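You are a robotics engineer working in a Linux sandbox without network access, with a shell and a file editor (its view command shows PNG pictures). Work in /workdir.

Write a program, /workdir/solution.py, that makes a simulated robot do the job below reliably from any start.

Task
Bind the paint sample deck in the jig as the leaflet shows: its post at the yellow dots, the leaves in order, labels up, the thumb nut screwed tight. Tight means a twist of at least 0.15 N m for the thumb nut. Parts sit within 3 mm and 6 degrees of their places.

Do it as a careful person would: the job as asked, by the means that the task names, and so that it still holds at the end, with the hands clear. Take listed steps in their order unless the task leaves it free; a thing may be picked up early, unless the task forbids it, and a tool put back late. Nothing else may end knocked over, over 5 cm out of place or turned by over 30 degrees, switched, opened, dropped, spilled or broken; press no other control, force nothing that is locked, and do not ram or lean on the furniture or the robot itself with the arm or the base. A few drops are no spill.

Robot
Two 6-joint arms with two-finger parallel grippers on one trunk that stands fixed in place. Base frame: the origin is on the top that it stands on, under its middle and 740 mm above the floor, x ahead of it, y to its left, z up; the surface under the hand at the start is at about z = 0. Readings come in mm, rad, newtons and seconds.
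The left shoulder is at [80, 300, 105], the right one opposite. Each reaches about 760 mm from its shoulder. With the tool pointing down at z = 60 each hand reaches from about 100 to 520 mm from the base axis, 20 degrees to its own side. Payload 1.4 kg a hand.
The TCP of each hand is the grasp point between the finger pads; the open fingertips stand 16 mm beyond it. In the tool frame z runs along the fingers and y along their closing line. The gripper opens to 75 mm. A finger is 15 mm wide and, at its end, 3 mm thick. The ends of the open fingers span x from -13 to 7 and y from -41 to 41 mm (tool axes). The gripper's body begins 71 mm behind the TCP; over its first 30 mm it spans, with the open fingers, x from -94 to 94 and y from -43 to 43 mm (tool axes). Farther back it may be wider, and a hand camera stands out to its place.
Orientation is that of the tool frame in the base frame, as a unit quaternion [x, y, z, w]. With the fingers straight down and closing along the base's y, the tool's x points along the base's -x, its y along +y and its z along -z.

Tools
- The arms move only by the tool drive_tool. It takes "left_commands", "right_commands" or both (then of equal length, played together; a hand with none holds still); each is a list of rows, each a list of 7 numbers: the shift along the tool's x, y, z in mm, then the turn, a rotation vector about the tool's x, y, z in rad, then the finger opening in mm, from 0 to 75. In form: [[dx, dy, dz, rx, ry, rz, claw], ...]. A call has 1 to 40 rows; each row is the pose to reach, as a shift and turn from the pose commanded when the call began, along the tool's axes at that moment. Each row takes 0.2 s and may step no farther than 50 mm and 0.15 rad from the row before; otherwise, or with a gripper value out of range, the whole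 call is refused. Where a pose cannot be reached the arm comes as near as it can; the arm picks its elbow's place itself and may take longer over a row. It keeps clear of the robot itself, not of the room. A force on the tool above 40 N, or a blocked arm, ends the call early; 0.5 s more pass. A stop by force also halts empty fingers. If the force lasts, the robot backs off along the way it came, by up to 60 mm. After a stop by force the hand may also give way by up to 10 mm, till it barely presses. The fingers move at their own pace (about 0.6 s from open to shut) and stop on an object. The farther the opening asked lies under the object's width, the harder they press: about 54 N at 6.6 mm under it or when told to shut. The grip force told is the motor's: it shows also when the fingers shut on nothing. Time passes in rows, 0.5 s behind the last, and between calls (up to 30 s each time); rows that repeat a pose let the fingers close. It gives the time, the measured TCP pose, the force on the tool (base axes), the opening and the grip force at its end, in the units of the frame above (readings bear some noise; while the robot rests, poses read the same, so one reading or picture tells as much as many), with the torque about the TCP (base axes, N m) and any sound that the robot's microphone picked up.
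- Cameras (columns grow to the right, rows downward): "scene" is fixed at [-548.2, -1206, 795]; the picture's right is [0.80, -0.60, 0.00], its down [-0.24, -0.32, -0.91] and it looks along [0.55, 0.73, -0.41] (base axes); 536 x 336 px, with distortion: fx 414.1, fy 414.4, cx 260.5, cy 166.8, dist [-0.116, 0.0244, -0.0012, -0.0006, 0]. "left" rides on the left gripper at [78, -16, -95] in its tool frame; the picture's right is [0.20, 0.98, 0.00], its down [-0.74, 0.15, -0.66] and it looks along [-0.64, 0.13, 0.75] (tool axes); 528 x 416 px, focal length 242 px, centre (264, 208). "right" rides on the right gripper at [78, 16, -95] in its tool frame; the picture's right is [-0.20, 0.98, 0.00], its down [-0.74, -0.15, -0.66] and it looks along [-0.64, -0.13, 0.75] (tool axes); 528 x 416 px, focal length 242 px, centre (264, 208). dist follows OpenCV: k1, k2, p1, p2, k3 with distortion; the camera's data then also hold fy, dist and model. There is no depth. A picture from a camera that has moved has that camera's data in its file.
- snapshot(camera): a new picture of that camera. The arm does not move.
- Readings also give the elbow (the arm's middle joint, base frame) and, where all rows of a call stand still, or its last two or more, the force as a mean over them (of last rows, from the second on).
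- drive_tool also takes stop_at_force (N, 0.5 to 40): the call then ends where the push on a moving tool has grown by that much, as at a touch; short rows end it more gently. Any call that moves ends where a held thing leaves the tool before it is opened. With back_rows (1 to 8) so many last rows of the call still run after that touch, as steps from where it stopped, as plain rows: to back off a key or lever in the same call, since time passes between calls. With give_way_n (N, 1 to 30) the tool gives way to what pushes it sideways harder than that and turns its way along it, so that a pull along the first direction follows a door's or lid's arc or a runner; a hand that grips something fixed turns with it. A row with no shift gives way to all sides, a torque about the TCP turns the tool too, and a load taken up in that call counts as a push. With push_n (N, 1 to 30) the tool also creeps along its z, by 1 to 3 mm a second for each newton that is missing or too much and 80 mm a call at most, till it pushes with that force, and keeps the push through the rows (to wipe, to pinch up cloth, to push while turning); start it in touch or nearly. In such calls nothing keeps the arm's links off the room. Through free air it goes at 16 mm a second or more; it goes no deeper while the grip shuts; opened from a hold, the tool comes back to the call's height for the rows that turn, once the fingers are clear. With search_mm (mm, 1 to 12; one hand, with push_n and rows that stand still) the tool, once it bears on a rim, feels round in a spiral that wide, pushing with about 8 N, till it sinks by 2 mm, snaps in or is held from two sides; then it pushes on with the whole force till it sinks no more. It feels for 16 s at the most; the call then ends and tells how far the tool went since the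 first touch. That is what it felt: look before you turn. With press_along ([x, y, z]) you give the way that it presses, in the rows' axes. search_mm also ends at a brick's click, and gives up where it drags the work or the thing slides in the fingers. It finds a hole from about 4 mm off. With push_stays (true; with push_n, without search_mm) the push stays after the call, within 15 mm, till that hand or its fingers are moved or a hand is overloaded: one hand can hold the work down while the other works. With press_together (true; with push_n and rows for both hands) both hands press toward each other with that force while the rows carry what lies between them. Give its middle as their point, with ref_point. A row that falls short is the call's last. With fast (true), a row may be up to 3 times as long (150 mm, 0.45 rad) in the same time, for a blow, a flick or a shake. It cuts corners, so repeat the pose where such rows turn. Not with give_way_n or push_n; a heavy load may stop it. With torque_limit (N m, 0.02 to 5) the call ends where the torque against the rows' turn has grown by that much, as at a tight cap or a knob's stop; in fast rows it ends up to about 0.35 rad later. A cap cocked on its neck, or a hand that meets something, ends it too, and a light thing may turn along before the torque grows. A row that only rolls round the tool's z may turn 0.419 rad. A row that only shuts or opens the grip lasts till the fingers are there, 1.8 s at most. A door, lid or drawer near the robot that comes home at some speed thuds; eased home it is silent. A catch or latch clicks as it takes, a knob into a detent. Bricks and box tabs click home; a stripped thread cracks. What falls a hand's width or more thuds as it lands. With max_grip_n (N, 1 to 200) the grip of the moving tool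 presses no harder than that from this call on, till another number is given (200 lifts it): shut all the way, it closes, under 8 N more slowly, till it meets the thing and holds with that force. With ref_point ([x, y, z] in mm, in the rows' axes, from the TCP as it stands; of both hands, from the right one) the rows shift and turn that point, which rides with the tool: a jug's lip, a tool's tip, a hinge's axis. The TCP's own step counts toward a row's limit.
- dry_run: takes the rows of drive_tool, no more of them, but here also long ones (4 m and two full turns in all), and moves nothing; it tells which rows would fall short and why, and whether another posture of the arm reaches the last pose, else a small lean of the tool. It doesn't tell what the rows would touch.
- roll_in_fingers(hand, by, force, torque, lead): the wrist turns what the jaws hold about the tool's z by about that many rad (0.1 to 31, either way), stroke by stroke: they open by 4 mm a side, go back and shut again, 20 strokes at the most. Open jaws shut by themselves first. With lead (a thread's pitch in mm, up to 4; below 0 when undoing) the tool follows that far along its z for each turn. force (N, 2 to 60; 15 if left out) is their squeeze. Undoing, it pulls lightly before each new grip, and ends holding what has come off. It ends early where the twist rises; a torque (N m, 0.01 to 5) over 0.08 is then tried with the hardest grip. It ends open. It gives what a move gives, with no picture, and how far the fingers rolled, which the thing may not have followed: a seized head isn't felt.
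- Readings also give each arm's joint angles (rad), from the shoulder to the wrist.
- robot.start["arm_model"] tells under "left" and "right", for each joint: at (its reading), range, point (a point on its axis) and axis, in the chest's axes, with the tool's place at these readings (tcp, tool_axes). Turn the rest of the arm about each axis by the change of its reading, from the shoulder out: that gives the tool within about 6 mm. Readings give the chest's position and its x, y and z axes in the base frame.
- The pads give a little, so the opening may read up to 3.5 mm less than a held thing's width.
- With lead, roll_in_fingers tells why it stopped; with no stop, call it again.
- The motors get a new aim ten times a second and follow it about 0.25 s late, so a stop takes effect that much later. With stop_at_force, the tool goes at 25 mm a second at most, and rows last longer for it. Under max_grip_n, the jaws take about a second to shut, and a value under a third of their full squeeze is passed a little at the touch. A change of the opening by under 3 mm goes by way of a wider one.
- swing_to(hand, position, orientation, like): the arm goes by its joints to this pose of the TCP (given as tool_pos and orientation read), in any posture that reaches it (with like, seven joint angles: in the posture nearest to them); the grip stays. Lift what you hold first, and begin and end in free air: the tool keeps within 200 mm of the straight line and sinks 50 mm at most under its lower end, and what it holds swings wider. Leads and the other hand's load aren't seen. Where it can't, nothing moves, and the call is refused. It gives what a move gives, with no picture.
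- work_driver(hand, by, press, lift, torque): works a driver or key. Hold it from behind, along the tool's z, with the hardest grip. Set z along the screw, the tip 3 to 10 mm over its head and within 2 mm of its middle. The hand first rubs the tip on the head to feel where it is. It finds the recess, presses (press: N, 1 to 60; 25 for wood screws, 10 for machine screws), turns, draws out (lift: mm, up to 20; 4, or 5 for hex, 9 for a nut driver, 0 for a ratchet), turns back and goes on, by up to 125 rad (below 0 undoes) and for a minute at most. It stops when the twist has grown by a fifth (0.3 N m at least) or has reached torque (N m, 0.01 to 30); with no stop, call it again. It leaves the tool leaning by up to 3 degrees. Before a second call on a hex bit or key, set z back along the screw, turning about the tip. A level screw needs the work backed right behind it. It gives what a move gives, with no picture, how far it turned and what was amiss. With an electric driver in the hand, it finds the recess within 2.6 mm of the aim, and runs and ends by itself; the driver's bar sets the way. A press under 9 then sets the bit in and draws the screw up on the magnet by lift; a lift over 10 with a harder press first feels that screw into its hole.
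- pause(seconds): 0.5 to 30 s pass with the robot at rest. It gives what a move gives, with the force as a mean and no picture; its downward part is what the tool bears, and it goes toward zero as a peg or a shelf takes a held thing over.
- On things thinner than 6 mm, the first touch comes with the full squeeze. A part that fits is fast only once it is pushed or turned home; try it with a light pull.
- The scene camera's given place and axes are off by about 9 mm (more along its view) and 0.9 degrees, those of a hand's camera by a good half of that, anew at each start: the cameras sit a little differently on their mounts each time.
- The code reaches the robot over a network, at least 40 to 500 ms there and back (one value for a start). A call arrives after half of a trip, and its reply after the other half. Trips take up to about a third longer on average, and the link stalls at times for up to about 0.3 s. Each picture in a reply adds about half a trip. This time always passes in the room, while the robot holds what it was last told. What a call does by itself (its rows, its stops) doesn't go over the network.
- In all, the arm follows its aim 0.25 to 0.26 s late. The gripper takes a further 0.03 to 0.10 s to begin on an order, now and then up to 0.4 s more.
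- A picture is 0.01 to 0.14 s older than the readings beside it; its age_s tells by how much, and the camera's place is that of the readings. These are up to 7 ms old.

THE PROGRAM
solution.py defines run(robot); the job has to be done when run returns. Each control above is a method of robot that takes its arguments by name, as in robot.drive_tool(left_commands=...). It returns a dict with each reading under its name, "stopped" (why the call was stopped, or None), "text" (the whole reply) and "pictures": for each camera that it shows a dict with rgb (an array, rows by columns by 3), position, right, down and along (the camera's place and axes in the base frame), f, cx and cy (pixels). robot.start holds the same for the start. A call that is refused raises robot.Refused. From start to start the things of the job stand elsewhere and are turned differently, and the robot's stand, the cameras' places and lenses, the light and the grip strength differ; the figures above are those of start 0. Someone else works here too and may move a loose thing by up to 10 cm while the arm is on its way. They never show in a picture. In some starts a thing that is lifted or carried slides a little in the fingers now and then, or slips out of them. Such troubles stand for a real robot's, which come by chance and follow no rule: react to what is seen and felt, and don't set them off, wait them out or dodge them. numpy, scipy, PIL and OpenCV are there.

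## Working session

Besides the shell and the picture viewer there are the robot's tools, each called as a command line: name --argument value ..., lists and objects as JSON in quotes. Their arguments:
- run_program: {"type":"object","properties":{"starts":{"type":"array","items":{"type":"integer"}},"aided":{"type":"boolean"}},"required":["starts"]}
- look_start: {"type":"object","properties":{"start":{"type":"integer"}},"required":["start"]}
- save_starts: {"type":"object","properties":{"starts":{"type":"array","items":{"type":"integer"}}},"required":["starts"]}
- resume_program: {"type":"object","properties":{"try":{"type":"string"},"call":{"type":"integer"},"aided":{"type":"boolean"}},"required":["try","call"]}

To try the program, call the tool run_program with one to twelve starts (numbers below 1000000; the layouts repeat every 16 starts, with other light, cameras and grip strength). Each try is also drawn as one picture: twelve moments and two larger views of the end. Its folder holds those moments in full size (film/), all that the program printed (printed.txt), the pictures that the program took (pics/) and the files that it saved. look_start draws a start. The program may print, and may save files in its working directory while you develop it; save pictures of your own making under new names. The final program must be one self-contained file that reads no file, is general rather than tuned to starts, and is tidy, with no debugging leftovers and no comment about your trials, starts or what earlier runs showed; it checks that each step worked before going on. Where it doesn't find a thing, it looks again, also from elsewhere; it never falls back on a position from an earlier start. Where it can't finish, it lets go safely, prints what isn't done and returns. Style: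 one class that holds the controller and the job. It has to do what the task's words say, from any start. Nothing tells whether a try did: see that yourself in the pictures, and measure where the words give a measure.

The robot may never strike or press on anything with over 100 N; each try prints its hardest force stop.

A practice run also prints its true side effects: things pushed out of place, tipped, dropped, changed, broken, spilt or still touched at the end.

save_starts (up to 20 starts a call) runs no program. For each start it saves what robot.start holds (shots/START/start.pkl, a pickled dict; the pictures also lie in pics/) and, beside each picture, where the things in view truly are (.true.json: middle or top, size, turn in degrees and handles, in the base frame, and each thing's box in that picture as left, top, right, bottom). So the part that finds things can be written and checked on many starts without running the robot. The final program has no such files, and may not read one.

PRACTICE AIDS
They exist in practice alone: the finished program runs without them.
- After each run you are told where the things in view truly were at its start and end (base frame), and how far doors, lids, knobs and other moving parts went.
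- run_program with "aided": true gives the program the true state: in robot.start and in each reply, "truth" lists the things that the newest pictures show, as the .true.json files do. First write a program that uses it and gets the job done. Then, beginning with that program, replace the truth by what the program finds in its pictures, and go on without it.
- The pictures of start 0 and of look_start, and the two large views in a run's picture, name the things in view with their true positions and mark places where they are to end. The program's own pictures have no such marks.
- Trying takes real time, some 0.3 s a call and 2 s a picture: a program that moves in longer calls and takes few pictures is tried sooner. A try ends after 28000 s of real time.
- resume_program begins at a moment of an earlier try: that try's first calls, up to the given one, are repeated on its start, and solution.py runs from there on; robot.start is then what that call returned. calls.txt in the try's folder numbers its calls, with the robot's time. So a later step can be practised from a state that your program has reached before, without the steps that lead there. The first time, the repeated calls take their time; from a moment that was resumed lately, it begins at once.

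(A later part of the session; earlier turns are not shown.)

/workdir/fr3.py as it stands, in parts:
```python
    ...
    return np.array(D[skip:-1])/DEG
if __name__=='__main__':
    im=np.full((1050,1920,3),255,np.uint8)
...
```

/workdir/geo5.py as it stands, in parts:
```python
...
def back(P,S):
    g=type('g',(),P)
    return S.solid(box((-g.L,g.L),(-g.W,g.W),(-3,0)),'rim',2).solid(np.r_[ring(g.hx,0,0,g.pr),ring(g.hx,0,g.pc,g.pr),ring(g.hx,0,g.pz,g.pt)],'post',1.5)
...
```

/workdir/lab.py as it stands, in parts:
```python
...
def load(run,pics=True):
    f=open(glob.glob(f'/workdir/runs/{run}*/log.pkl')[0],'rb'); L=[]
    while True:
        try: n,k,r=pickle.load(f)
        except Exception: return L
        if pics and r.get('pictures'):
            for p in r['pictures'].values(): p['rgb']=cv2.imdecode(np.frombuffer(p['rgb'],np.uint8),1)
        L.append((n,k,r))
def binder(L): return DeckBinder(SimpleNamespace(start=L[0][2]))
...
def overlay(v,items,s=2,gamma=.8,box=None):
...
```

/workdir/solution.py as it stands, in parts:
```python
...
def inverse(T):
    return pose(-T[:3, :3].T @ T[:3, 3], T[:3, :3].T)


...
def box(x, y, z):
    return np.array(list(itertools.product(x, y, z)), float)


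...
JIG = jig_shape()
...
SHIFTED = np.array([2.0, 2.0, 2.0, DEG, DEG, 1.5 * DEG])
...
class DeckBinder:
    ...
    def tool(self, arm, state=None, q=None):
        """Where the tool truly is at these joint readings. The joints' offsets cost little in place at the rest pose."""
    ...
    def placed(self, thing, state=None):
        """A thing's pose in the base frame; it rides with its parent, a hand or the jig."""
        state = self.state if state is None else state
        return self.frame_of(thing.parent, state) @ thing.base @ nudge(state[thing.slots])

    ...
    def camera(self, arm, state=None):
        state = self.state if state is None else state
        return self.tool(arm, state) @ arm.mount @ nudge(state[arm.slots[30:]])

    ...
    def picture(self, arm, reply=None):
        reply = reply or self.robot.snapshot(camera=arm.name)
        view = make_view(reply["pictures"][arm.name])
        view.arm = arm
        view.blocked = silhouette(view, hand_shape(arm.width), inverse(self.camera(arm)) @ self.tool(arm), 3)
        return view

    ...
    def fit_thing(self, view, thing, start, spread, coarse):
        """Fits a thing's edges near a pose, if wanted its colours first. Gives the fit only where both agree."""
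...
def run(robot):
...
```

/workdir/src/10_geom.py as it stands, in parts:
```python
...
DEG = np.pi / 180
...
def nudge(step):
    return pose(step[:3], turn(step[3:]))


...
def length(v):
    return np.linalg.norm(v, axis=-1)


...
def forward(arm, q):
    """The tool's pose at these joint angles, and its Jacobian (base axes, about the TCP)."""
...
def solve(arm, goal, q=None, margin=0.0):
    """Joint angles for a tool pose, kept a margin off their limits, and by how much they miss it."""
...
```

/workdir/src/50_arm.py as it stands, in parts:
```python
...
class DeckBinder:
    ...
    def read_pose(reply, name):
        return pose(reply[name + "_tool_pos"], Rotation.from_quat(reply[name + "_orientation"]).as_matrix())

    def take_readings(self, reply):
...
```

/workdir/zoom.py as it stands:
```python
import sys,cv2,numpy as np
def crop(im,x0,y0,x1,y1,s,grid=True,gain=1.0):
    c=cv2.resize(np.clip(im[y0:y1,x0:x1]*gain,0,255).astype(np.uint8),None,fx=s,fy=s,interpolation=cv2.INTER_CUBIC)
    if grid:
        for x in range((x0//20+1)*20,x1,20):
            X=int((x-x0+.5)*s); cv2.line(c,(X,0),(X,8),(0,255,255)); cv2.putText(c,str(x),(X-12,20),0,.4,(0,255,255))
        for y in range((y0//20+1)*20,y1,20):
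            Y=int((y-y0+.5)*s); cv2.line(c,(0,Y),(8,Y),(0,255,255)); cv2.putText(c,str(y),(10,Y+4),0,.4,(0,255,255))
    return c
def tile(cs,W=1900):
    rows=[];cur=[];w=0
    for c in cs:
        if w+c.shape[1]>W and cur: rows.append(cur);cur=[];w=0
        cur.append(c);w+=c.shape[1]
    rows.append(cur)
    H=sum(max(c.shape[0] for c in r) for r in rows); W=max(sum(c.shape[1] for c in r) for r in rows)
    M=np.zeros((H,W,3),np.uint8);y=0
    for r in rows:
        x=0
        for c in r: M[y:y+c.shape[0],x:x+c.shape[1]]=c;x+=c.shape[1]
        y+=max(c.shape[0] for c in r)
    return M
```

```bash
cd /workdir && cat > t7.py <<'E'
from lab import *
L=load(sys.argv[1],False); b=binder(L); C={a.name:DeckBinder.read_pose(L[0][2],a.name) for a in b.arms}
lo,hi=int(sys.argv[2]),int(sys.argv[3])
for i,(n,k,r) in enumerate(L):
    if n!='drive_tool': continue
    for a in b.arms:
        rows=k.get(a.name+'_commands')
        if not rows: continue
        q0=a.q.copy(); C0=C[a.name]; C[a.name]=C0@nudge(np.array(rows[-1][:6])); b.take_readings(r)
        qc=solve(a,C[a.name],a.q,-.1)[0]
        if lo<=i<=hi: print(i,a.name[0],len(rows),'q',(a.q/DEG).round(0),'dq',((a.q-q0)/DEG).round(1),'lag',((qc-a.q)/DEG).round(1),'F',np.round(r[a.name+'_wrist_force']),r[a.name+'_width'],r['stopped'] or '')
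print((b.arms[1].low/DEG).round(),(b.arms[1].high/DEG).round())
E
python3 t7.py 010_start1 0 30; python3 t7.py 010_start2 0 30; python3 t7.py 010_start5 0 37
```

```text
1 l 5 q [ 13.  -7. 101.  81.  90.  -1.] dq [ 12.8 -31.8  25.5   0.4   0.3  -1.9] lag [ 0.4 -0.4  0.4  0.5  0.2 -0.3] F [3. 2. 1.] 75.1 
3 l 2 q [15. -2. 98. 84. 92. -0.] dq [ 1.7  4.8 -3.2  3.6  2.1  1. ] lag [ 0.4  0.8 -0.9  0.6  0.5  0.3] F [-3.  2. -3.] 75.1 
5 r 5 q [21. 10. 83. 82. 91. 11.] dq [ 20.3 -15.9   9.3   0.9   1.1  10.5] lag [ 0.6 -0.5  0.2  0.3  0.6  0.2] F [ 4. -0.  1.] 75.1 
7 r 6 q [ 27. -21. 116.  81.  89.  21.] dq [  6.3 -30.2  32.8  -1.5  -2.2   9.6] lag [ 0.3 -0.4  0.6  0.2 -0.6  0.4] F [2. 1. 2.] 75.1 
9 r 9 q [14. 31. 59. 77. 89.  7.] dq [-13.6  51.1 -56.9  -3.9   0.3 -13.5] lag [-0.3  0.6 -0.5  0.3  0.2 -0.6] F [-8. -1. -4.] 75.1 
11 r 4 q [ 3. 21. 80. 62. 86. -4.] dq [-11.   -9.3  21.2 -14.7  -3.1 -10.8] lag [-0.3 -1.1  1.  -0.8 -0.4 -0.3] F [5. 0. 2.] 25.2 
13 r 5 q [ 3. 20. 89. 53. 87. -2.] dq [ 0.7 -0.9  8.9 -8.7  1.8  1.2] lag [ 0.3 -0.9  0.6 -0.6  0.4  0.2] F [ 1. -1.  1.] 25.2 
15 r 2 q [ 4. 20. 89. 53. 87. -2.] dq [ 0.3 -0.1  0.2 -0.4 -0.   0.2] lag [ 0.2 -0.2 -0.  -0.1  0.2 -0.1] F [-5.  0. -2.] 25.2 
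16 r 6 q [ 3. 21. 95. 47. 87. -3.] dq [-0.2  0.5  5.4 -5.9 -0.3 -0.5] lag [ 0.2  0.3  0.4 -0.5 -0.2 -0.1] F [4. 0. 1.] 25.2 
17 r 2 q [ 3. 21. 94. 47. 87. -3.] dq [ 0.  -0.  -0.1  0.1 -0.  -0.1] lag [ 0.   0.1 -0.7  0.2  0.  -0.2] F [-3.  0. -1.] 25.2 
18 r 2 q [ 3. 21. 94. 47. 87. -3.] dq [ 0.   0.1 -0.7  0.1  0.1  0. ] lag [ 0.  -0.1  0.1 -0.1 -0.1 -0. ] F [1. 0. 0.] 25.2 
19 r 3 q [ 3. 21. 94. 47. 87. -3.] dq [-0.  -0.   0.  -0.  -0.1  0. ] lag [ 0.  -0.   0.  -0.   0.  -0.1] F [ 0.  0. -0.] 4.8 
20 r 4 q [ 3. 20. 89. 54. 87. -3.] dq [ 0.  -0.7 -5.2  6.3 -0.  -0. ] lag [ 0.  -0.9 -0.8  0.5  0.1  0. ] F [ 0.  0. -3.] 4.8 
22 r 15 q [ 47.  50.  31.  82.  75. -50.] dq [ 43.2  29.8 -57.9  27.9 -11.9 -47.7] lag [ 0.3 -0.5  1.2  4.6 -0.4 -0.2] F [5. 5. 0.] 4.8 
[-148.  -88.    2.  -88.    2. -118.] [173. 118. 175.  88. 178. 118.]
1 l 5 q [ 14.  -7. 101.  80.  90.  -2.] dq [ 13.  -31.7  25.5   0.2   0.1  -2. ] lag [ 0.4 -0.4  0.4  0.5  0.4 -0.2] F [4. 0. 2.] 75.0 
3 r 5 q [21. 10. 82. 83. 91. 11.] dq [ 20.2 -15.7   9.    1.    1.2  10.4] lag [ 0.6 -0.6  0.5  0.1  0.6  0.5] F [5. 0. 3.] 75.0 
5 l 2 q [ 14.  -6. 100.  81.  90.  -1.] dq [ 0.1  1.2 -0.6  0.6  0.2 -0.1] lag [ 0.4  0.4 -0.8  0.6  0.5 -0.2] F [-2.  2. -2.] 75.0 
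7 r 2 q [22. 11. 83. 82. 90. 10.] dq [ 0.8  1.6  0.5 -0.3 -0.6 -1.4] lag [ 0.3  0.7 -0.3 -0.2 -0.3 -0.4] F [-0. -0.  0.] 75.0 
9 r 6 q [ 30. -20. 116.  80.  91.  17.] dq [  8.  -31.6  33.1  -2.3   0.3   7.9] lag [ 0.3 -0.3  0.4  0.3  0.3  0.2] F [4. 0. 2.] 75.0 
11 r 12 q [ 52. -35. 133.  66.  84. -32.] dq [ 22.  -15.1  16.9 -14.5  -6.6 -49.9] lag [ 0.1 -0.1  0.4 -0.2 -0.6 -0.5] F [1. 0. 2.] 25.3 
13 r 5 q [ 51. -33. 140.  57.  83. -33.] dq [-0.8  2.3  7.2 -8.3 -0.6 -0.3] lag [-0.3  0.6  0.4 -0.3 -0.5 -0.4] F [-1.  1.  2.] 25.3 
15 r 6 q [ 51. -32. 143.  54.  83. -33.] dq [ 0.2  0.7  2.7 -3.1 -0.1  0.2] lag [ 0.5  0.4  2.9 -3.1  0.1  0.7] F [2. 0. 4.] 25.3 
16 r 2 q [ 51. -32. 143.  54.  83. -33.] dq [-0.1 -0.1  0.2  0.  -0.  -0.1] lag [ 0.5  0.3  4.  -5.1  0.1  0.4] F [1. 0. 2.] 25.3 
17 r 2 q [ 51. -32. 143.  54.  83. -33.] dq [ 0. -0.  0. -0.  0.  0.] lag [ 0.2  0.3  5.1 -7.1 -0.3  0.1] F [ 1. -0.  1.] 25.3 
18 r 3 q [ 51. -32. 143.  54.  84. -32.] dq [ 0.3  0.1  0.  -0.1  0.2  0.3] lag [-0.2  0.1  5.1 -7.  -0.5 -0.2] F [ 0. -1.  0.] 4.4 
19 r 4 q [ 51. -33. 136.  62.  84. -32.] dq [ 0.1 -1.  -7.5  7.8  0.1 -0.1] lag [-0.1 -1.3  4.5 -5.5 -0.1 -0. ] F [ 0. -1. -4.] 4.4 
21 r 15 q [ 49.  50.  26.  85. 102.  45.] dq [  -2.6   83.6 -109.6   23.4   18.2   77.8] lag [-0.2 -5.  11.9 -5.6  0.1  0.3] F [-2. -3. -3.] 4.4 
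[-148.  -88.    2.  -88.    2. -118.] [173. 118. 175.  88. 178. 118.]
1 l 5 q [ 14.  -7. 101.  80.  90.  -1.] dq [ 13.2 -31.7  26.    0.1   0.4  -1.3] lag [ 0.1 -0.5  0.1  0.8  0.1 -0.9] F [ 4. -0.  4.] 74.9 
3 l 2 q [15. -4. 99. 82. 91. -0.] dq [ 1.5  3.2 -1.9  2.2  1.4  0.5] lag [ 0.2  0.4 -0.7  0.5  0.4 -0.4] F [-3.  0. -3.] 74.9 
5 r 5 q [21. 11. 81. 83. 91. 11.] dq [ 20.3 -14.6   7.4   1.1   1.2  10.2] lag [ 0.5 -1.7  2.1 -0.4  0.6  0.7] F [6. 1. 3.] 74.9 
7 r 6 q [ 25. -20. 116.  82.  89.  11.] dq [  4.6 -30.8  34.6  -0.9  -1.3   0.9] lag [ 0.4 -0.7  0.6  0.3 -0.5  0.6] F [2. 0. 2.] 74.9 
9 r 8 q [  5.  11.  94.  61.  83. -29.] dq [-20.7  31.4 -21.2 -21.4  -6.6 -40.2] lag [-0.7  0.5 -0.4 -0.4 -0.5 -0.6] F [-2.  1. -1.] 25.3 
11 r 5 q [  5.  14. 100.  55.  84. -28.] dq [-0.2  2.2  5.5 -5.9  0.9  0.9] lag [-0.2  0.7  0.5 -0.3  0.4  0.5] F [-0. -0.  2.] 25.3 
13 r 2 q [  5.  13. 100.  54.  83. -28.] dq [-0.1 -0.3  0.3 -0.5 -0.4  0.2] lag [-0.1 -0.7  0.4 -0.3 -0.2  0. ] F [5. 1. 0.] 25.3 
14 r 2 q [  5.  13. 101.  54.  84. -27.] dq [ 0.3 -0.4  0.4 -0.4  0.2  0.2] lag [ 0.  -0.4  0.2 -0.1 -0.1 -0.2] F [-3. -1. -1.] 25.3 
15 r 2 q [  5.  13. 101.  54.  84. -27.] dq [ 0.1 -0.  -0.  -0.   0.1 -0.1] lag [ 0.  -0.4  0.1 -0.   0.  -0.1] F [-1. -1. -1.] 25.3 
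16 r 6 q [  5.  15. 104.  50.  84. -28.] dq [ 0.   1.8  3.6 -4.2 -0.1 -0. ] lag [ 0.1  0.6  0.5 -0.3 -0.2 -0.2] F [ 2. -1.  2.] 25.3 
17 r 2 q [  5.  15. 104.  50.  83. -28.] dq [-0.1  0.2  0.  -0.  -0.1 -0. ] lag [ 0.1  0.1 -0.4 -0.1  0.2  0. ] F [-1. -0.  0.] 25.3 
18 r 2 q [  5.  15. 104.  50.  83. -27.] dq [ 0.  -0.  -0.1  0.1  0.   0. ] lag [-0.1  0.1 -0.7  0.3 -0.1 -0.2] F [-2.  1. -3.] 25.3 
19 r 3 q [  5.  15. 104.  50.  83. -28.] dq [-0.1 -0.  -0.2  0.2 -0.  -0.1] lag [-0.1  0.1 -0.4  0.1 -0.1 -0.1] F [-0.  0. -0.] 5.1 
20 r 4 q [  5.  14.  99.  57.  84. -28.] dq [-0.2 -1.1 -4.7  6.6  0.1 -0. ] lag [ 0.  -0.7 -0.8  0.4  0.1 -0.2] F [ 4. -0. -3.] 5.1 
22 r 15 q [ 50.  41.  50.  85.  75. -73.] dq [ 45.2  26.8 -49.1  28.6  -8.5 -45.4] lag [ 0.3  0.7 -1.   0.6 -0.4 -0.3] F [-8. -8. -5.] 5.1 
24 r 2 q [ 50.  41.  54.  82.  75. -73.] dq [ 0.7 -0.   3.6 -3.4  0.3  0.4] lag [ 0.4  0.4  0.  -0.1  0.4  0.5] F [2. 2. 1.] 5.1 
26 r 2 q [ 51.  41.  54.  81.  75. -72.] dq [ 0.1  0.1 -0.1 -0.3 -0.1  0. ] lag [ 0.1 -0.2  0.4 -0.4 -0.1  0.3] F [1. 1. 0.] 5.1 
27 r 8 q [ 51.  40.  63.  73.  76. -72.] dq [ 0.2 -0.8  9.1 -7.9  0.1  0.5] lag [ 0.2 -1.2  1.  -0.7  0.6  0.2] F [5. 3. 1.] 5.1 
29 r 2 q [ 51.  40.  63.  73.  76. -72.] dq [-0.1 -0.1  0.2 -0.2 -0.  -0. ] lag [ 0.2 -0.6  0.2 -0.5  0.3  0.1] F [ 0.  1. -0.] 5.1 
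30 r 2 q [ 51.  40.  63.  73.  76. -72.] dq [ 0.1  0.1 -0.2 -0.3  0.2 -0.1] lag [-0.1 -0.7  0.4 -0.4  0.2  0.2] F [5. 5. 2.] 5.1 
31 r 2 q [ 51.  40.  63.  73.  76. -72.] dq [-0.  -0.1  0.2 -0.2  0.   0.2] lag [ 0.  -0.5  0.1 -0.   0.2  0.2] F [4. 4. 1.] 5.1 
32 r 2 q [ 51.  40.  63.  73.  76. -72.] dq [-0.1 -0.   0.  -0.  -0.  -0.1] lag [ 0.1 -0.6  0.2 -0.1  0.2  0.3] F [2. 4. 0.] 5.1 
33 r 2 q [ 51.  40.  63.  73.  76. -72.] dq [ 0.  0. -0. -0.  0.  0.] lag [-0.  -0.6  0.3 -0.1  0.2  0.1] F [2. 1. 1.] 5.1 
34 r 2 q [ 51.  40.  63.  73.  76. -72.] dq [-0.1 -0.   0.1  0.  -0.  -0.1] lag [ 0.1 -0.6  0.2 -0.1  0.2  0.4] F [5. 5. 1.] 5.1 
35 r 2 q [ 51.  40.  63.  72.  76. -72.] dq [ 0.  -0.   0.4 -0.3  0.   0. ] lag [-0.  -0.5 -0.2  0.2  0.2  0.1] F [7. 7. 2.] 5.1 
36 r 2 q [ 51.  40.  63.  72.  76. -72.] dq [-0.1 -0.1  0.1 -0.1 -0.  -0.4] lag [ 0.1 -0.7  0.1 -0.   0.2 -0.2] F [ 3.  3. -0.] 5.1 
[-148.  -88.    2.  -88.    2. -118.] [173. 118. 175.  88. 178. 118.]
```

View /workdir/runs/010_start5/film.png

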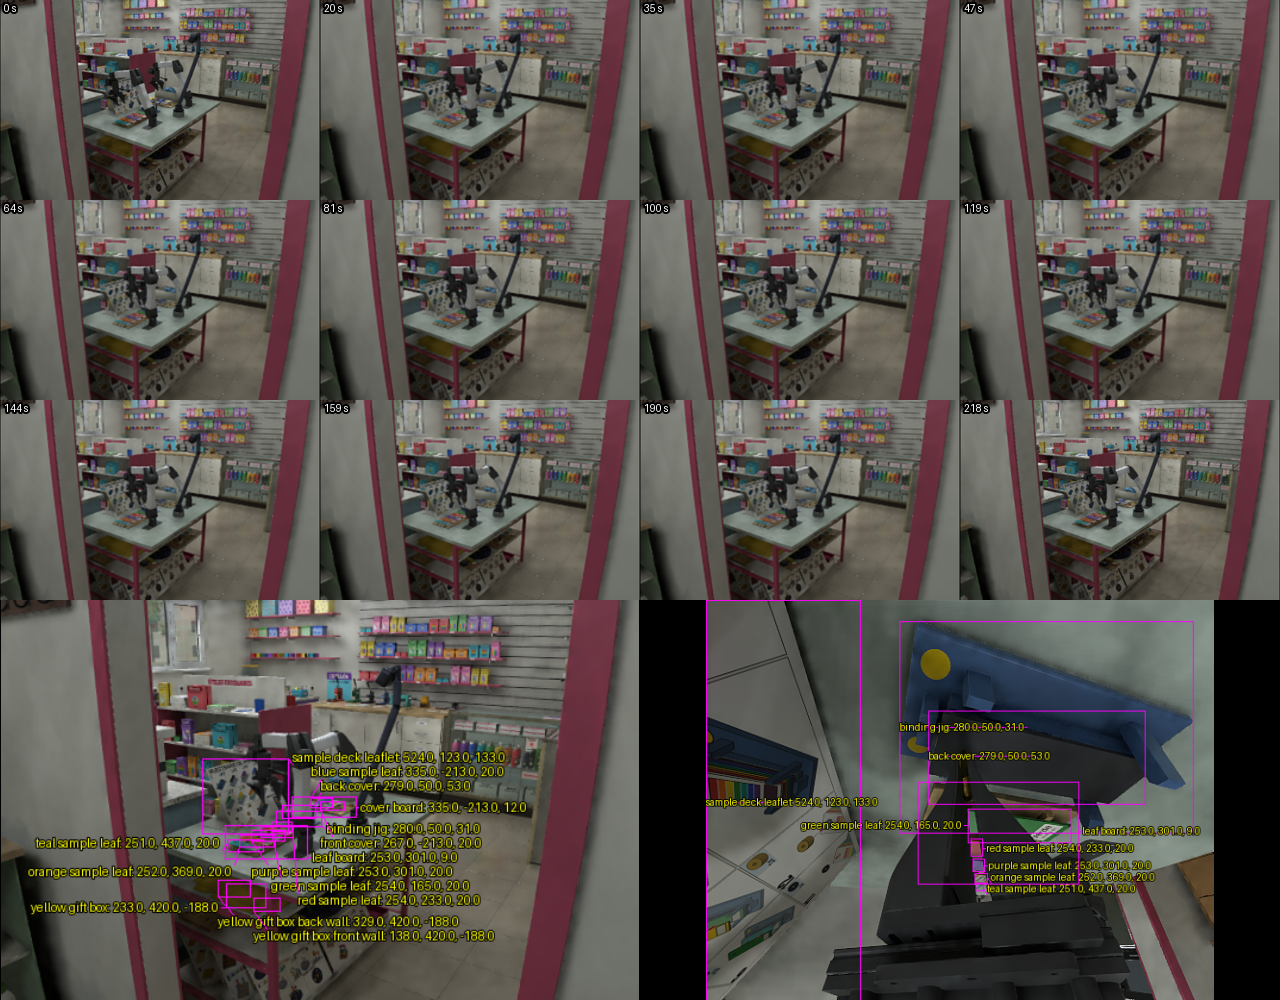

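```bash
cd /workdir && cat > t8.py <<'E'
from lab import *
L=load(sys.argv[1],False)
for i in map(int,sys.argv[2:]):
    n,k,r=L[i]; print(i,n,{a:(np.array(b)[-3:].round(2).tolist() if 'commands' in a else b) for a,b in k.items()}); print([l for l in r['text'].split('\n') if not l.startswith(('left_','right_','chest','truth'))][:6], r['time_s'])
E
python3 t8.py 010_start1 20 22 | cut -c1-900; python3 t8.py 010_start2 15 16 17 21 | cut -c1-900; tail -4 runs/010_start1/calls.txt | cut -c1-300
python3 - <<'E'
import sys; sys.path.insert(0,'/workdir')
from lab import *
L=load('010_start1',False); b=binder(L); a=b.arms[1]; C=DeckBinder.read_pose(L[0][2],'right')
for i,(n,k,r) in enumerate(L):
    rows=k.get('right_commands')
    if rows:
        if i==22:
            q=a.q
            for row in rows: q,m=solve(a,C@nudge(np.array(row[:6])),q,-.1); print((q/DEG).round(1),round(m,2),(C@nudge(np.array(row[:6])))[:3,3].round())
        C=C@nudge(np.array(rows[-1][:6])); b.take_readings(r)
print(L[22][2]['right_joint angles'],a.q)
E
```

```text
20 drive_tool {'right_commands': [[-7.35, 0.73, -19.81, 0.0, -0.01, 0.0, 0.0], [-9.52, 1.0, -26.99, 0.0, -0.01, 0.0, 0.0], [-11.7, 1.27, -34.17, 0.0, -0.01, 0.0, 0.0]]}
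['time_s: 26.1', "right joints allow a turn about the tool's z of: [2.094, -2.094]"] 26.1
22 drive_tool {'right_commands': [[12.05, 310.14, -23.8, -0.46, 0.02, -1.41, 0.0], [21.34, 327.62, -28.06, -0.49, 0.01, -1.49, 0.0], [25.61, 334.99, -29.99, -0.5, 0.01, -1.53, 0.0]]}
['time_s: 30.3', "right joints allow a turn about the tool's z of: [0.0, -1.047]"] 30.3
15 drive_tool {'right_commands': [[3.86, 2.05, 15.2, 0.0, 0.0, 0.01, 25.0], [4.93, 2.41, 19.01, 0.01, 0.0, 0.01, 25.0], [5.98, 2.79, 22.82, 0.01, 0.0, 0.01, 25.0]]}
['time_s: 24.6', "right hand out of reach, approached as far as the arm can: row 4 (row 4: the arm would meet the robot's body; short by 3.0 mm and 0.0 rad)", "right joints allow a turn about the tool's z of: [0.0, -1.396]"] 24.6
16 drive_tool {'right_commands': [[0.85, -0.47, 6.29, 0.01, -0.01, -0.0, 25.0], [0.2, -1.12, 5.2, 0.01, -0.01, -0.01, 25.0]]}
['time_s: 25.7', "right hand out of reach, approached as far as the arm can: row 1 (row 1: the arm would meet the robot's body; short by 7.0 mm and 0.017 rad)", "right joints allow a turn about the tool's z of: [0.0, -1.396]"] 25.7
17 drive_tool {'right_commands': [[-0.77, 0.09, 6.13, -0.0, -0.02, -0.0, 25.0], [-1.16, -1.02, 4.89, 0.0, -0.02, -0.0, 25.0]]}
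['time_s: 26.8', "right hand out of reach, approached as far as the arm can: row 1 (row 1: the arm would meet the robot's body; short by 6.0 mm and 0.017 rad)", "right joints allow a turn about the tool's z of: [0.0, -1.396]"] 26.8
21 drive_tool {'right_commands': [[-247.5, -183.56, 35.23, 0.33, 0.0, 1.29, 0.0], [-258.16, -193.26, 36.96, 0.35, -0.01, 1.36, 0.0], [-262.41, -197.27, 37.61, 0.36, -0.02, 1.39, 0.0]]}
['time_s: 35.9', "right joints allow a turn about the tool's z of: [1.222, 0.0]"] 35.9
20 26.1 s drive_tool
21 26.3 s snapshot
22 30.3 s drive_tool
23 30.5 s snapshot
[ 3.5 19.2 85.3 57.  87.2 -2.7] 0.0 [ 452. -270.  109.]
[ 7.  22.8 81.7 58.7 85.9 -6.6] 0.0 [ 458. -244.  102.]
[ 10.4  25.   78.   60.5  84.9 -10.3] 0.0 [ 462. -219.  105.]
[ 13.7  27.2  74.3  62.4  84.  -13.9] 0.0 [ 465. -194.  107.]
[ 17.   29.4  70.5  64.4  83.1 -17.6] 0.0 [ 465. -169.  109.]
[ 20.4  31.5  66.7  66.4  82.2 -21.3] 0.0 [ 464. -143.  111.]
[ 23.7  33.6  62.8  68.5  81.3 -24.9] 0.0 [ 461. -117.  114.]
[ 27.   35.8  58.9  70.7  80.3 -28.6] 0.0 [455. -91. 116.]
[ 30.3  37.9  54.8  72.9  79.4 -32.3] 0.0 [448. -65. 118.]
[ 33.7  40.1  50.7  75.3  78.5 -35.9] 0.0 [438. -39. 120.]
[ 37.   42.2  46.4  77.7  77.6 -39.6] 0.0 [427. -13. 123.]
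[ 40.3  44.5  41.9  80.3  76.7 -43.2] 0.0 [413.  11. 125.]
[ 43.7  46.9  37.1  83.1  75.7 -46.9] 0.0 [397.  35. 127.]
[ 46.   48.7  33.5  85.2  75.1 -49.5] 0.0 [385.  51. 129.]
[ 47.   49.5  31.8  86.1  74.8 -50.6] 0.0 [379.  58. 129.]
[0.813, 0.867, 0.0, 0.543, 1.419, 1.312, -0.88] [ 0.81  0.87  0.53  1.42  1.31 -0.88]
```

```bash
cd /workdir && ls runs/010_start1 && cat >> lab.py <<'E'
class Replay:
    class Refused(Exception): pass
    class End(BaseException): pass
    def __init__(s,L,stop=10**9): s.L=L; s.start=L[0][2]; s.n=0; s.stop=stop; s.t=0
    def __getattr__(s,name):
        def call(**k):
            if s.n+1>=len(s.L) or s.n>=s.stop: raise s.End()
            s.n+=1; n,kw,r=s.L[s.n]
            if n!=name: print('DIVERGED at',s.n,n,name); raise s.End()
            s.t=r.get('time_s',s.t); return r
        return call
def replay(run,stop=10**9,quiet=True,src=None):
    """re-runs the try's own program on its log up to call stop; gives the binder and the log"""
    import io,contextlib,os
    L=load(run); code=open(src or f'/workdir/hist/{run[:3]}.py').read(); g={'__name__':'sol'}; exec(compile(code,'sol','exec'),g); R=Replay(L,stop); g['Logger']=lambda r:r; box=[]
    init=g['DeckBinder'].__init__
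    def grab(s,r): box.append(s); init(s,r)
    g['DeckBinder'].__init__=grab
    with contextlib.redirect_stdout(io.StringIO() if quiet else sys.stdout):
        try: g['run'](R)
        except Replay.End: pass
    return box[0],L
E
mkdir -p hist && cp solution.py hist/010.py && python3 - <<'E'
from lab import *
for s in (1,2,5):
    b,L=replay('010_start%d'%s,30)
    for a in b.arms: print(s,a.name,(b.state[a.slots[:6]]/DEG).round(1),(np.sqrt(np.diag(b.spread))[a.slots[:6]]/DEG).round(1),(b.state[a.slots[6:12]]/DEG).round(1),max(r[a.name+'_joint angles'][4] for n,k,r in L if n=='drive_tool')/DEG)
E
```

```text
calls.txt
film
film.png
log.pkl
pics
printed.txt
solution.py
1 left [-0.1  0.3 -0.1 -0.4 -1.9  1.2] [0.6 0.6 0.7 1.  0.4 0.8] [ 0.  -0.4 -0.1 -0.4 -0.7 -0. ] 84.11020432520485
1 right [ 0.3  0.2 -0.   3.5  1.7 -3.3] [0.5 0.5 0.6 0.7 0.4 0.4] [ 0.   0.  -0.  -0.3 -0.7 -0. ] 82.27673938078621
2 left [ 0.5  0.2 -0.1 -2.1  0.2  2.7] [0.6 0.6 0.7 1.1 0.4 0.8] [ 0.  -0.3 -0.1 -0.2 -0.7  0. ] 81.01623223149839
2 right [ 0.1  0.1  0.3  3.3 -1.5  2.5] [0.5 0.4 0.6 0.7 0.4 0.4] [ 0.  -0.1 -0.1 -0.3 -0.7 -0. ] 85.02693679741417
5 left [-0.2  0.1  0.   1.9 -1.3  1.5] [0.6 0.6 0.7 1.  0.4 0.8] [ 0.  -0.2 -0.1 -0.4 -0.7 -0. ] 82.62051405786471
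5 right [-0.2 -0.3  0.2 -1.3  0.2  3.3] [0.5 0.5 0.5 0.5 0.3 0.4] [ 0.  -0.5  0.  -0.2 -0.7 -0. ] 85.31341569497958
```

```bash
cd /workdir && sed -i "s#f'/workdir/hist/{run\[:3\]}.py'#glob.glob(f'/workdir/runs/{run}*/solution.py')[0]#" lab.py && rm -r hist && python3 - <<'E'
from lab import *
ims=[]
for s,n in ((1,23),(2,22),(5,23),(5,55)):
    b,L=replay('010_start%d'%s,n); a=b.arms[1]; v=b.picture(a,L[n][2]); C=inverse(b.camera(a))
    print(L[n-1][2]['right_wrist_torque'],L[n-1][2]['right_wrist_force'],b.tool(a)[:3,3],b.placed(b.jig)[:3,3],b.tool(b.arms[0])[:3,3])
    fit=b.fit_thing(v,b.jig,C@b.placed(b.jig),np.diag(SHIFTED**2),False)
    ims.append(overlay(v,[(b.back.shape,C@b.placed(b.back)),(JIG,C@b.placed(b.jig),fit)],1.7,.6))
cv2.imwrite('v/a.png',tile(ims,1800))
E
```

```text
[0.26, -0.39, 0.0] [4.8, 4.6, 0.5] [405.91  63.53 129.9 ] [331.8   49.26  -0.15] [272.02 249.13 165.38]
[0.24, -0.17, 0.04] [-2.4, -3.4, -2.7] [389.84  58.2  143.83] [330.86  49.9   -0.18] [270.81 248.74 166.32]
[-0.06, -0.1, -0.06] [-7.7, -8.2, -4.8] [344.13  38.04 115.3 ] [282.6   50.44  -0.15] [272.11 248.6  164.99]
[0.04, -0.05, -0.03] [-2.6, -1.1, -1.5] [341.59  44.21  63.44] [282.45  50.85  -0.15] [272.61 248.58 165.56]
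```

View /workdir/v/a.png

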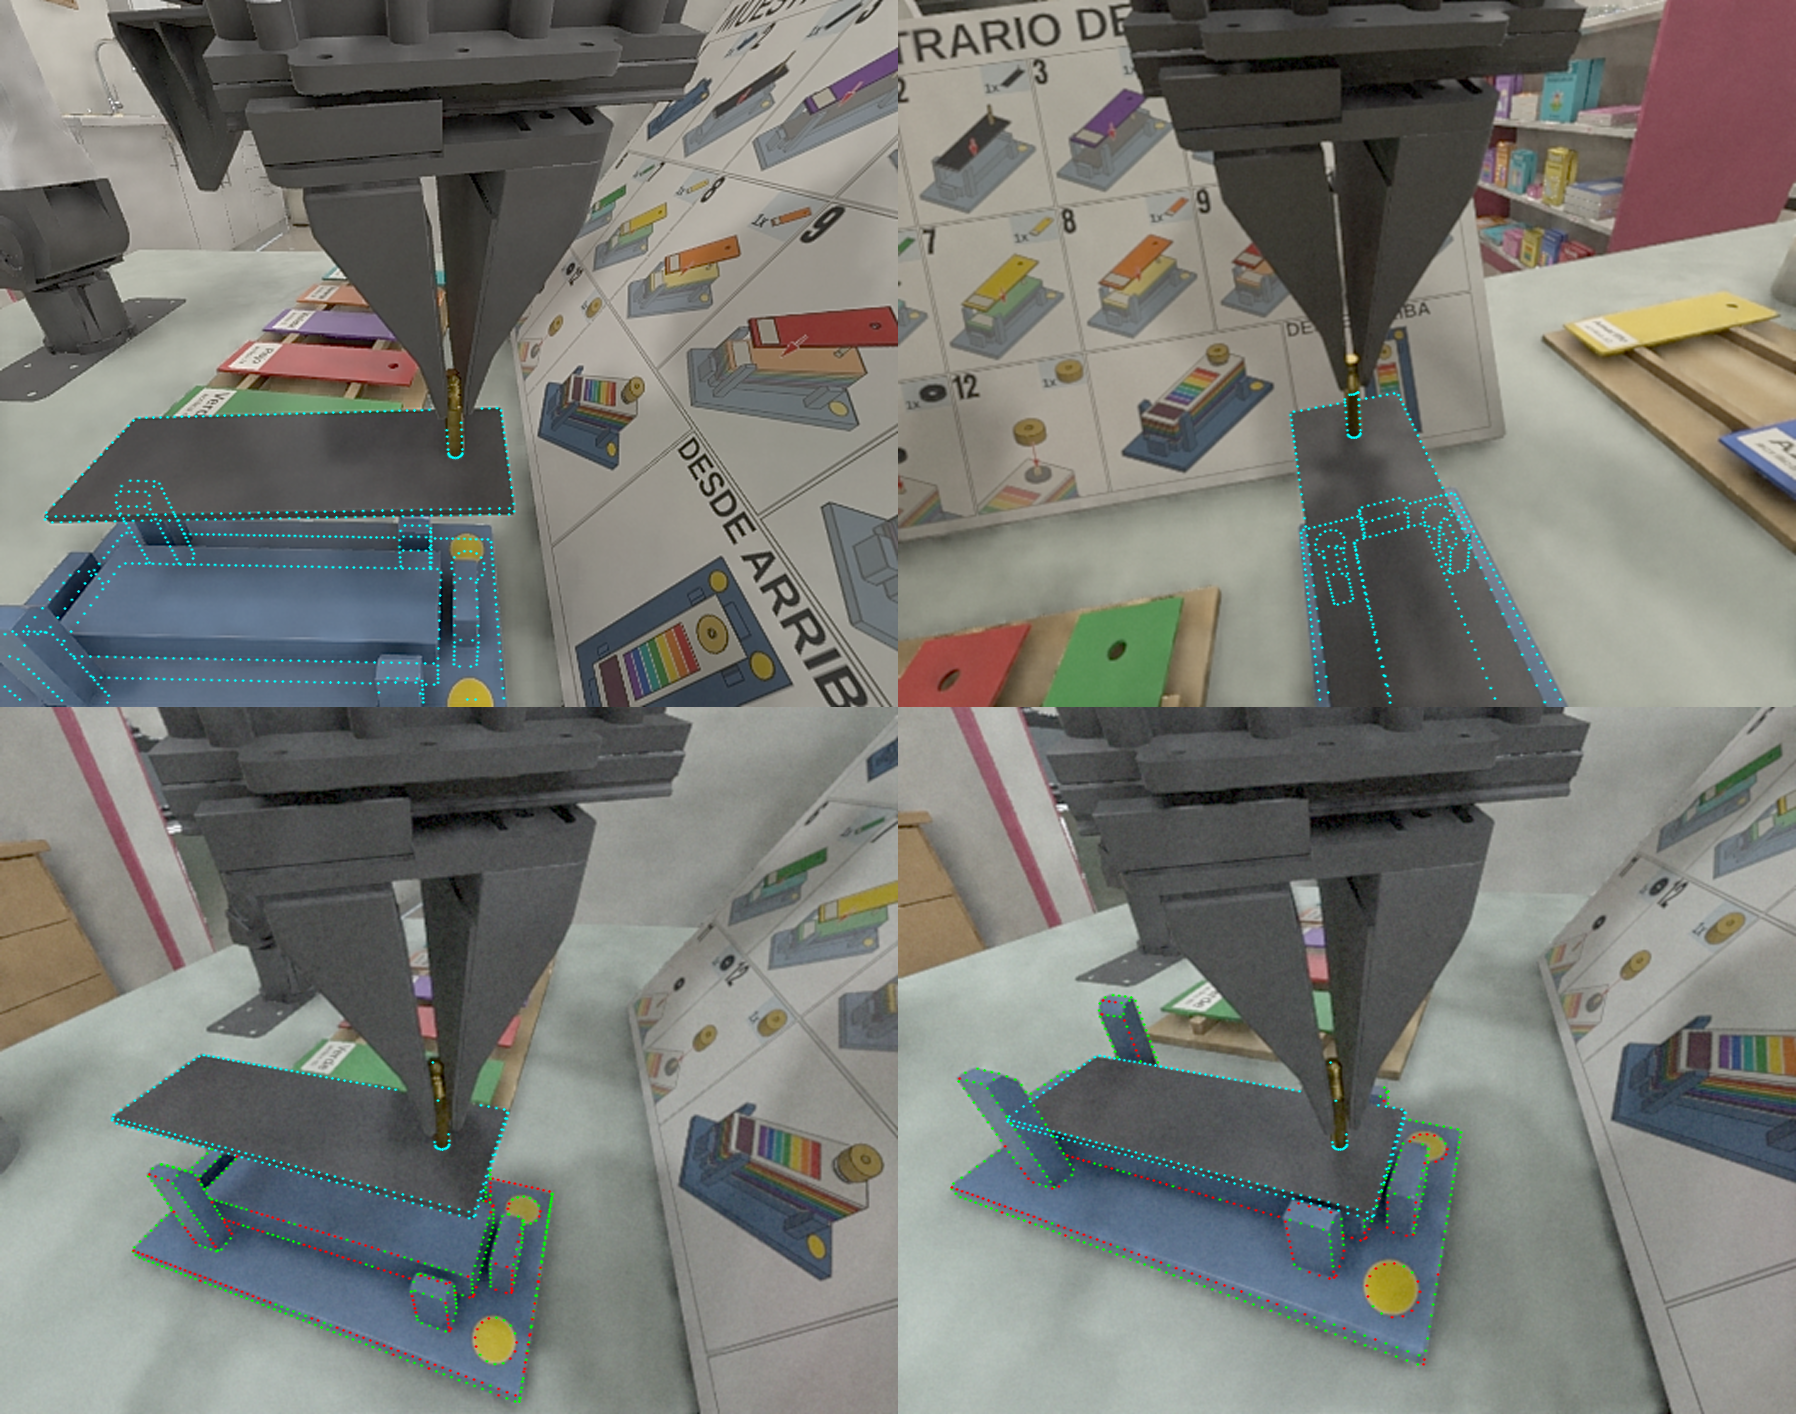

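```bash
cd /workdir && cat > t9.py <<'E'
from lab import *
for f in sorted(glob.glob('runs/%s*'%sys.argv[1])):
    L=load(f[5:],False); b=binder(L); C={a.name:DeckBinder.read_pose(L[0][2],a.name) for a in b.arms}; dead=set(); last=None; mx=0
    for i,(n,k,r) in enumerate(L):
        if n=='snapshot':
            a=b.arms[k['camera']=='right']; p=r['pictures'][a.name]; d=np.array(p['position'])-(forward(a,a.q)[0]@a.mount)[:3,3]; mx=max(mx,length(d))
            if length(d)>.5: print(f[9:],i,'moved on',d)
        if n!='drive_tool': continue
        for a in b.arms:
            rows=k.get(a.name+'_commands')
            if not rows: continue
            if r['stopped'] or 'out of reach' in r['text']: dead.add(a.name)
            q0=a.q.copy(); C0=C[a.name]; C[a.name]=C0@nudge(np.array(rows[-1][:6])); b.take_readings(r)
            qc=solve(a,C[a.name],a.q,-.1)[0]; lag=(qc-a.q)/DEG
            if a.name not in dead and (np.abs(lag)>[1,1.5,1.5,1.2,1.2,1.2]).any(): print(f[9:],i,a.name[0],len(rows),'q',(a.q/DEG).round(0),'dq',((a.q-q0)/DEG).round(0),'lag',lag.round(1),'F',np.round(r[a.name+'_wrist_force']),r[a.name+'_wrist_torque'])
    print(f[9:],mx,dead)
E
python3 t9.py 010; python3 t9.py 008 | cut -c1-210 | head -50
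```

```text
start1 22 r 15 q [ 47.  50.  31.  82.  75. -50.] dq [ 43.  30. -58.  28. -12. -48.] lag [ 0.3 -0.5  1.2  4.6 -0.4 -0.2] F [5. 5. 0.] [0.26, -0.39, 0.0]
start1 23 moved on [-1.44 -0.28 -1.29]
start1 1.953444257321043 set()
start2 4 moved on [0.07 0.56 0.18]
start2 8 moved on [-0.04  0.48  0.53]
start2 10 moved on [-0.18  0.6   0.18]
start2 12 moved on [-0.59  0.99  0.59]
start2 14 moved on [-0.12  0.85  0.19]
start2 20 moved on [-0.76  1.22  0.77]
start2 1.6289334743293842 {'right'}
start5 5 r 5 q [21. 11. 81. 83. 91. 11.] dq [ 20. -15.   7.   1.   1.  10.] lag [ 0.5 -1.7  2.1 -0.4  0.6  0.7] F [6. 1. 3.] [0.0, -0.03, 0.03]
start5 6 moved on [-0.24  0.13 -0.64]
start5 10 moved on [ 0.54  0.2  -0.08]
start5 12 moved on [ 0.1   0.49 -0.13]
start5 23 moved on [0.09 1.72 0.07]
start5 25 moved on [-0.38  1.34 -0.01]
start5 28 moved on [ 0.11  1.16 -0.14]
start5 37 moved on [-0.04  1.42  0.14]
start5 46 moved on [ 0.3   1.11 -0.44]
start5 55 moved on [0.09 1.22 0.31]
start5 57 moved on [-0.18  1.35 -0.04]
start5 59 moved on [-0.35  1.47  0.32]
start5 68 moved on [0.03 1.53 0.3 ]
start5 77 moved on [-0.03  1.29 -0.09]
start5 86 moved on [0.12 1.23 0.14]
start5 88 moved on [0.12 1.53 0.14]
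start5 90 moved on [-0.37  1.7   0.03]
start5 99 moved on [ 0.1   1.17 -0.21]
start5 101 moved on [-0.42  1.4   0.31]
start5 103 moved on [-0.25  1.26  0.08]
start5 112 moved on [-0.03  1.38  0.23]
start5 114 moved on [ 0.01  1.22 -0.13]
start5 116 moved on [-0.2   1.17 -0.07]
start5 125 moved on [-0.27  1.28 -0.32]
start5 134 moved on [ 0.08  1.3  -0.33]
start5 143 moved on [0.18 1.2  0.07]
start5 145 moved on [ 0.45  0.92 -0.11]
start5 147 moved on [-0.    1.33  0.06]
start5 1.7398224956092911 set()
start103 4 moved on [-0.07  0.5   0.24]
start103 8 moved on [ 0.49 -0.13 -0.13]
start103 10 moved on [0.41 0.41 0.22]
start103 14 moved on [ 0.41  0.29 -0.08]
start103 25 moved on [-0.84  0.41  0.09]
start103 29 moved on [0.52 1.24 0.29]
start103 31 moved on [0.44 0.24 0.35]
start103 33 moved on [-1.12  0.48  0.09]
start103 35 moved on [-1.19  0.56  0.16]
start103 37 moved on [-1.21  0.43  0.  ]
start103 40 moved on [0.85 0.8  0.06]
start103 42 moved on [ 0.43  0.98 -0.05]
start103 46 moved on [0.69 0.4  0.38]
start103 48 moved on [ 0.56  0.16 -0.12]
start103 50 moved on [0.65 0.33 0.71]
start103 1.3701724587241078 set()
start105 6 moved on [ 0.83 -0.06 -0.04]
start105 10 moved on [0.34 0.29 0.38]
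start105 18 moved on [ 0.32  0.01 -0.83]
start105 25 moved on [1.62 0.46 0.07]
start105 29 moved on [ 1.06 -1.33  0.66]
start105 33 moved on [1.59 0.38 0.18]
start105 35 moved on [ 1.6  -0.06  0.18]
start105 37 moved on [1.58 0.3  0.04]
start105 43 moved on [0.34 0.19 0.47]
start105 44 r 7 q [ -2.  -6. 121.  64.  91.   0.] dq [-0. -1.  3. -3.  1.  1.] lag [-0.2  3.5  3.7 -5.2 -0.3 -0. ] F [-1.  5. 26.] [-1.11, -0.58, 0.11]
start105 45 moved on [ 0.34 -0.08  0.47]
start105 47 moved on [ 0.06 -0.51  0.13]
start105 49 moved on [ 0.22 -0.54  0.52]
start105 108 r 2 q [ 51.  39.  57.  74. 102.  50.] dq [ 0. -0.  0. -0.  0.  0.] lag [ 0.2  0.8 -1.6  0.8  0.2  0.5] F [-3. -5. -3.] [0.02, 0.0, 0.02]
start105 120 r 3 q [ 51.  39.  58.  74. 101.  50.] dq [-2.  3. -3. -0. -0. -2.] lag [-0.2  1.3 -1.8  0.7 -0.1 -0.5] F [-4. -5. -1.] [-0.01, 0.02, -0.03]
start105 1.8196373878537218 set()
start107 2 moved on [-0.31 -0.42  0.15]
start107 6 moved on [-0.44 -0.06  0.28]
start107 8 moved on [ 0.23 -0.72 -0.64]
start107 21 moved on [-0.32 -0.09 -0.44]
start107 25 moved on [ 1.22  0.59 -0.02]
start107 29 moved on [ 0.56 -1.77 -0.1 ]
start107 31 moved on [-0.42 -0.57  0.14]
start107 33 moved on [1.8  0.48 0.15]
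start107 35 moved on [ 1.96  0.48 -0.18]
start107 37 moved on [ 1.9   0.65 -0.51]
start107 43 moved on [-0.46  0.39 -0.3 ]
start107 45 moved on [-0.51  0.21  0.06]
start107 47 moved on [-0.52 -0.83  0.16]
start107 49 moved on [-0.42 -0.71 -0.61]
start107 110 r 2 q [ 52.  39.  58.  74. 102.  51.] dq [ 0.  1. -0.  0.  0.  0.] lag [ 0.   1.3 -1.6  1.   0.4  0.2] F [-4. -6. -2.] [0.0, -0.01, 0.03]
start107 134 r 1 q [ 53.  38.  57.  76. 102.  52.] dq [ 2. -1. -1.  2.  0.  1.] lag [ 0.3 -0.2 -2.2  1.4  0.1  0.5] F [-1. -4. -4.] [0.06, -0.01, 0.06]
start107 135 r 3 q [ 51.  41.  52.  76. 102.  50.] dq [-2.  4. -5.  1. -0. -2.] lag [-0.2  1.3 -2.   1.1 -0.2 -0.3] F [-6. -7. -4.] [0.06, -0.03, -0.05]
start107 136 r 2 q [ 51.  41.  52.  76. 102.  50.] dq [-0. -0. -0.  0. -0. -0.] lag [-0.2  1.3 -1.9  1.1 -0.2 -0.3] F [-2. -2. -1.] [-0.06, 0.0, -0.05]
```

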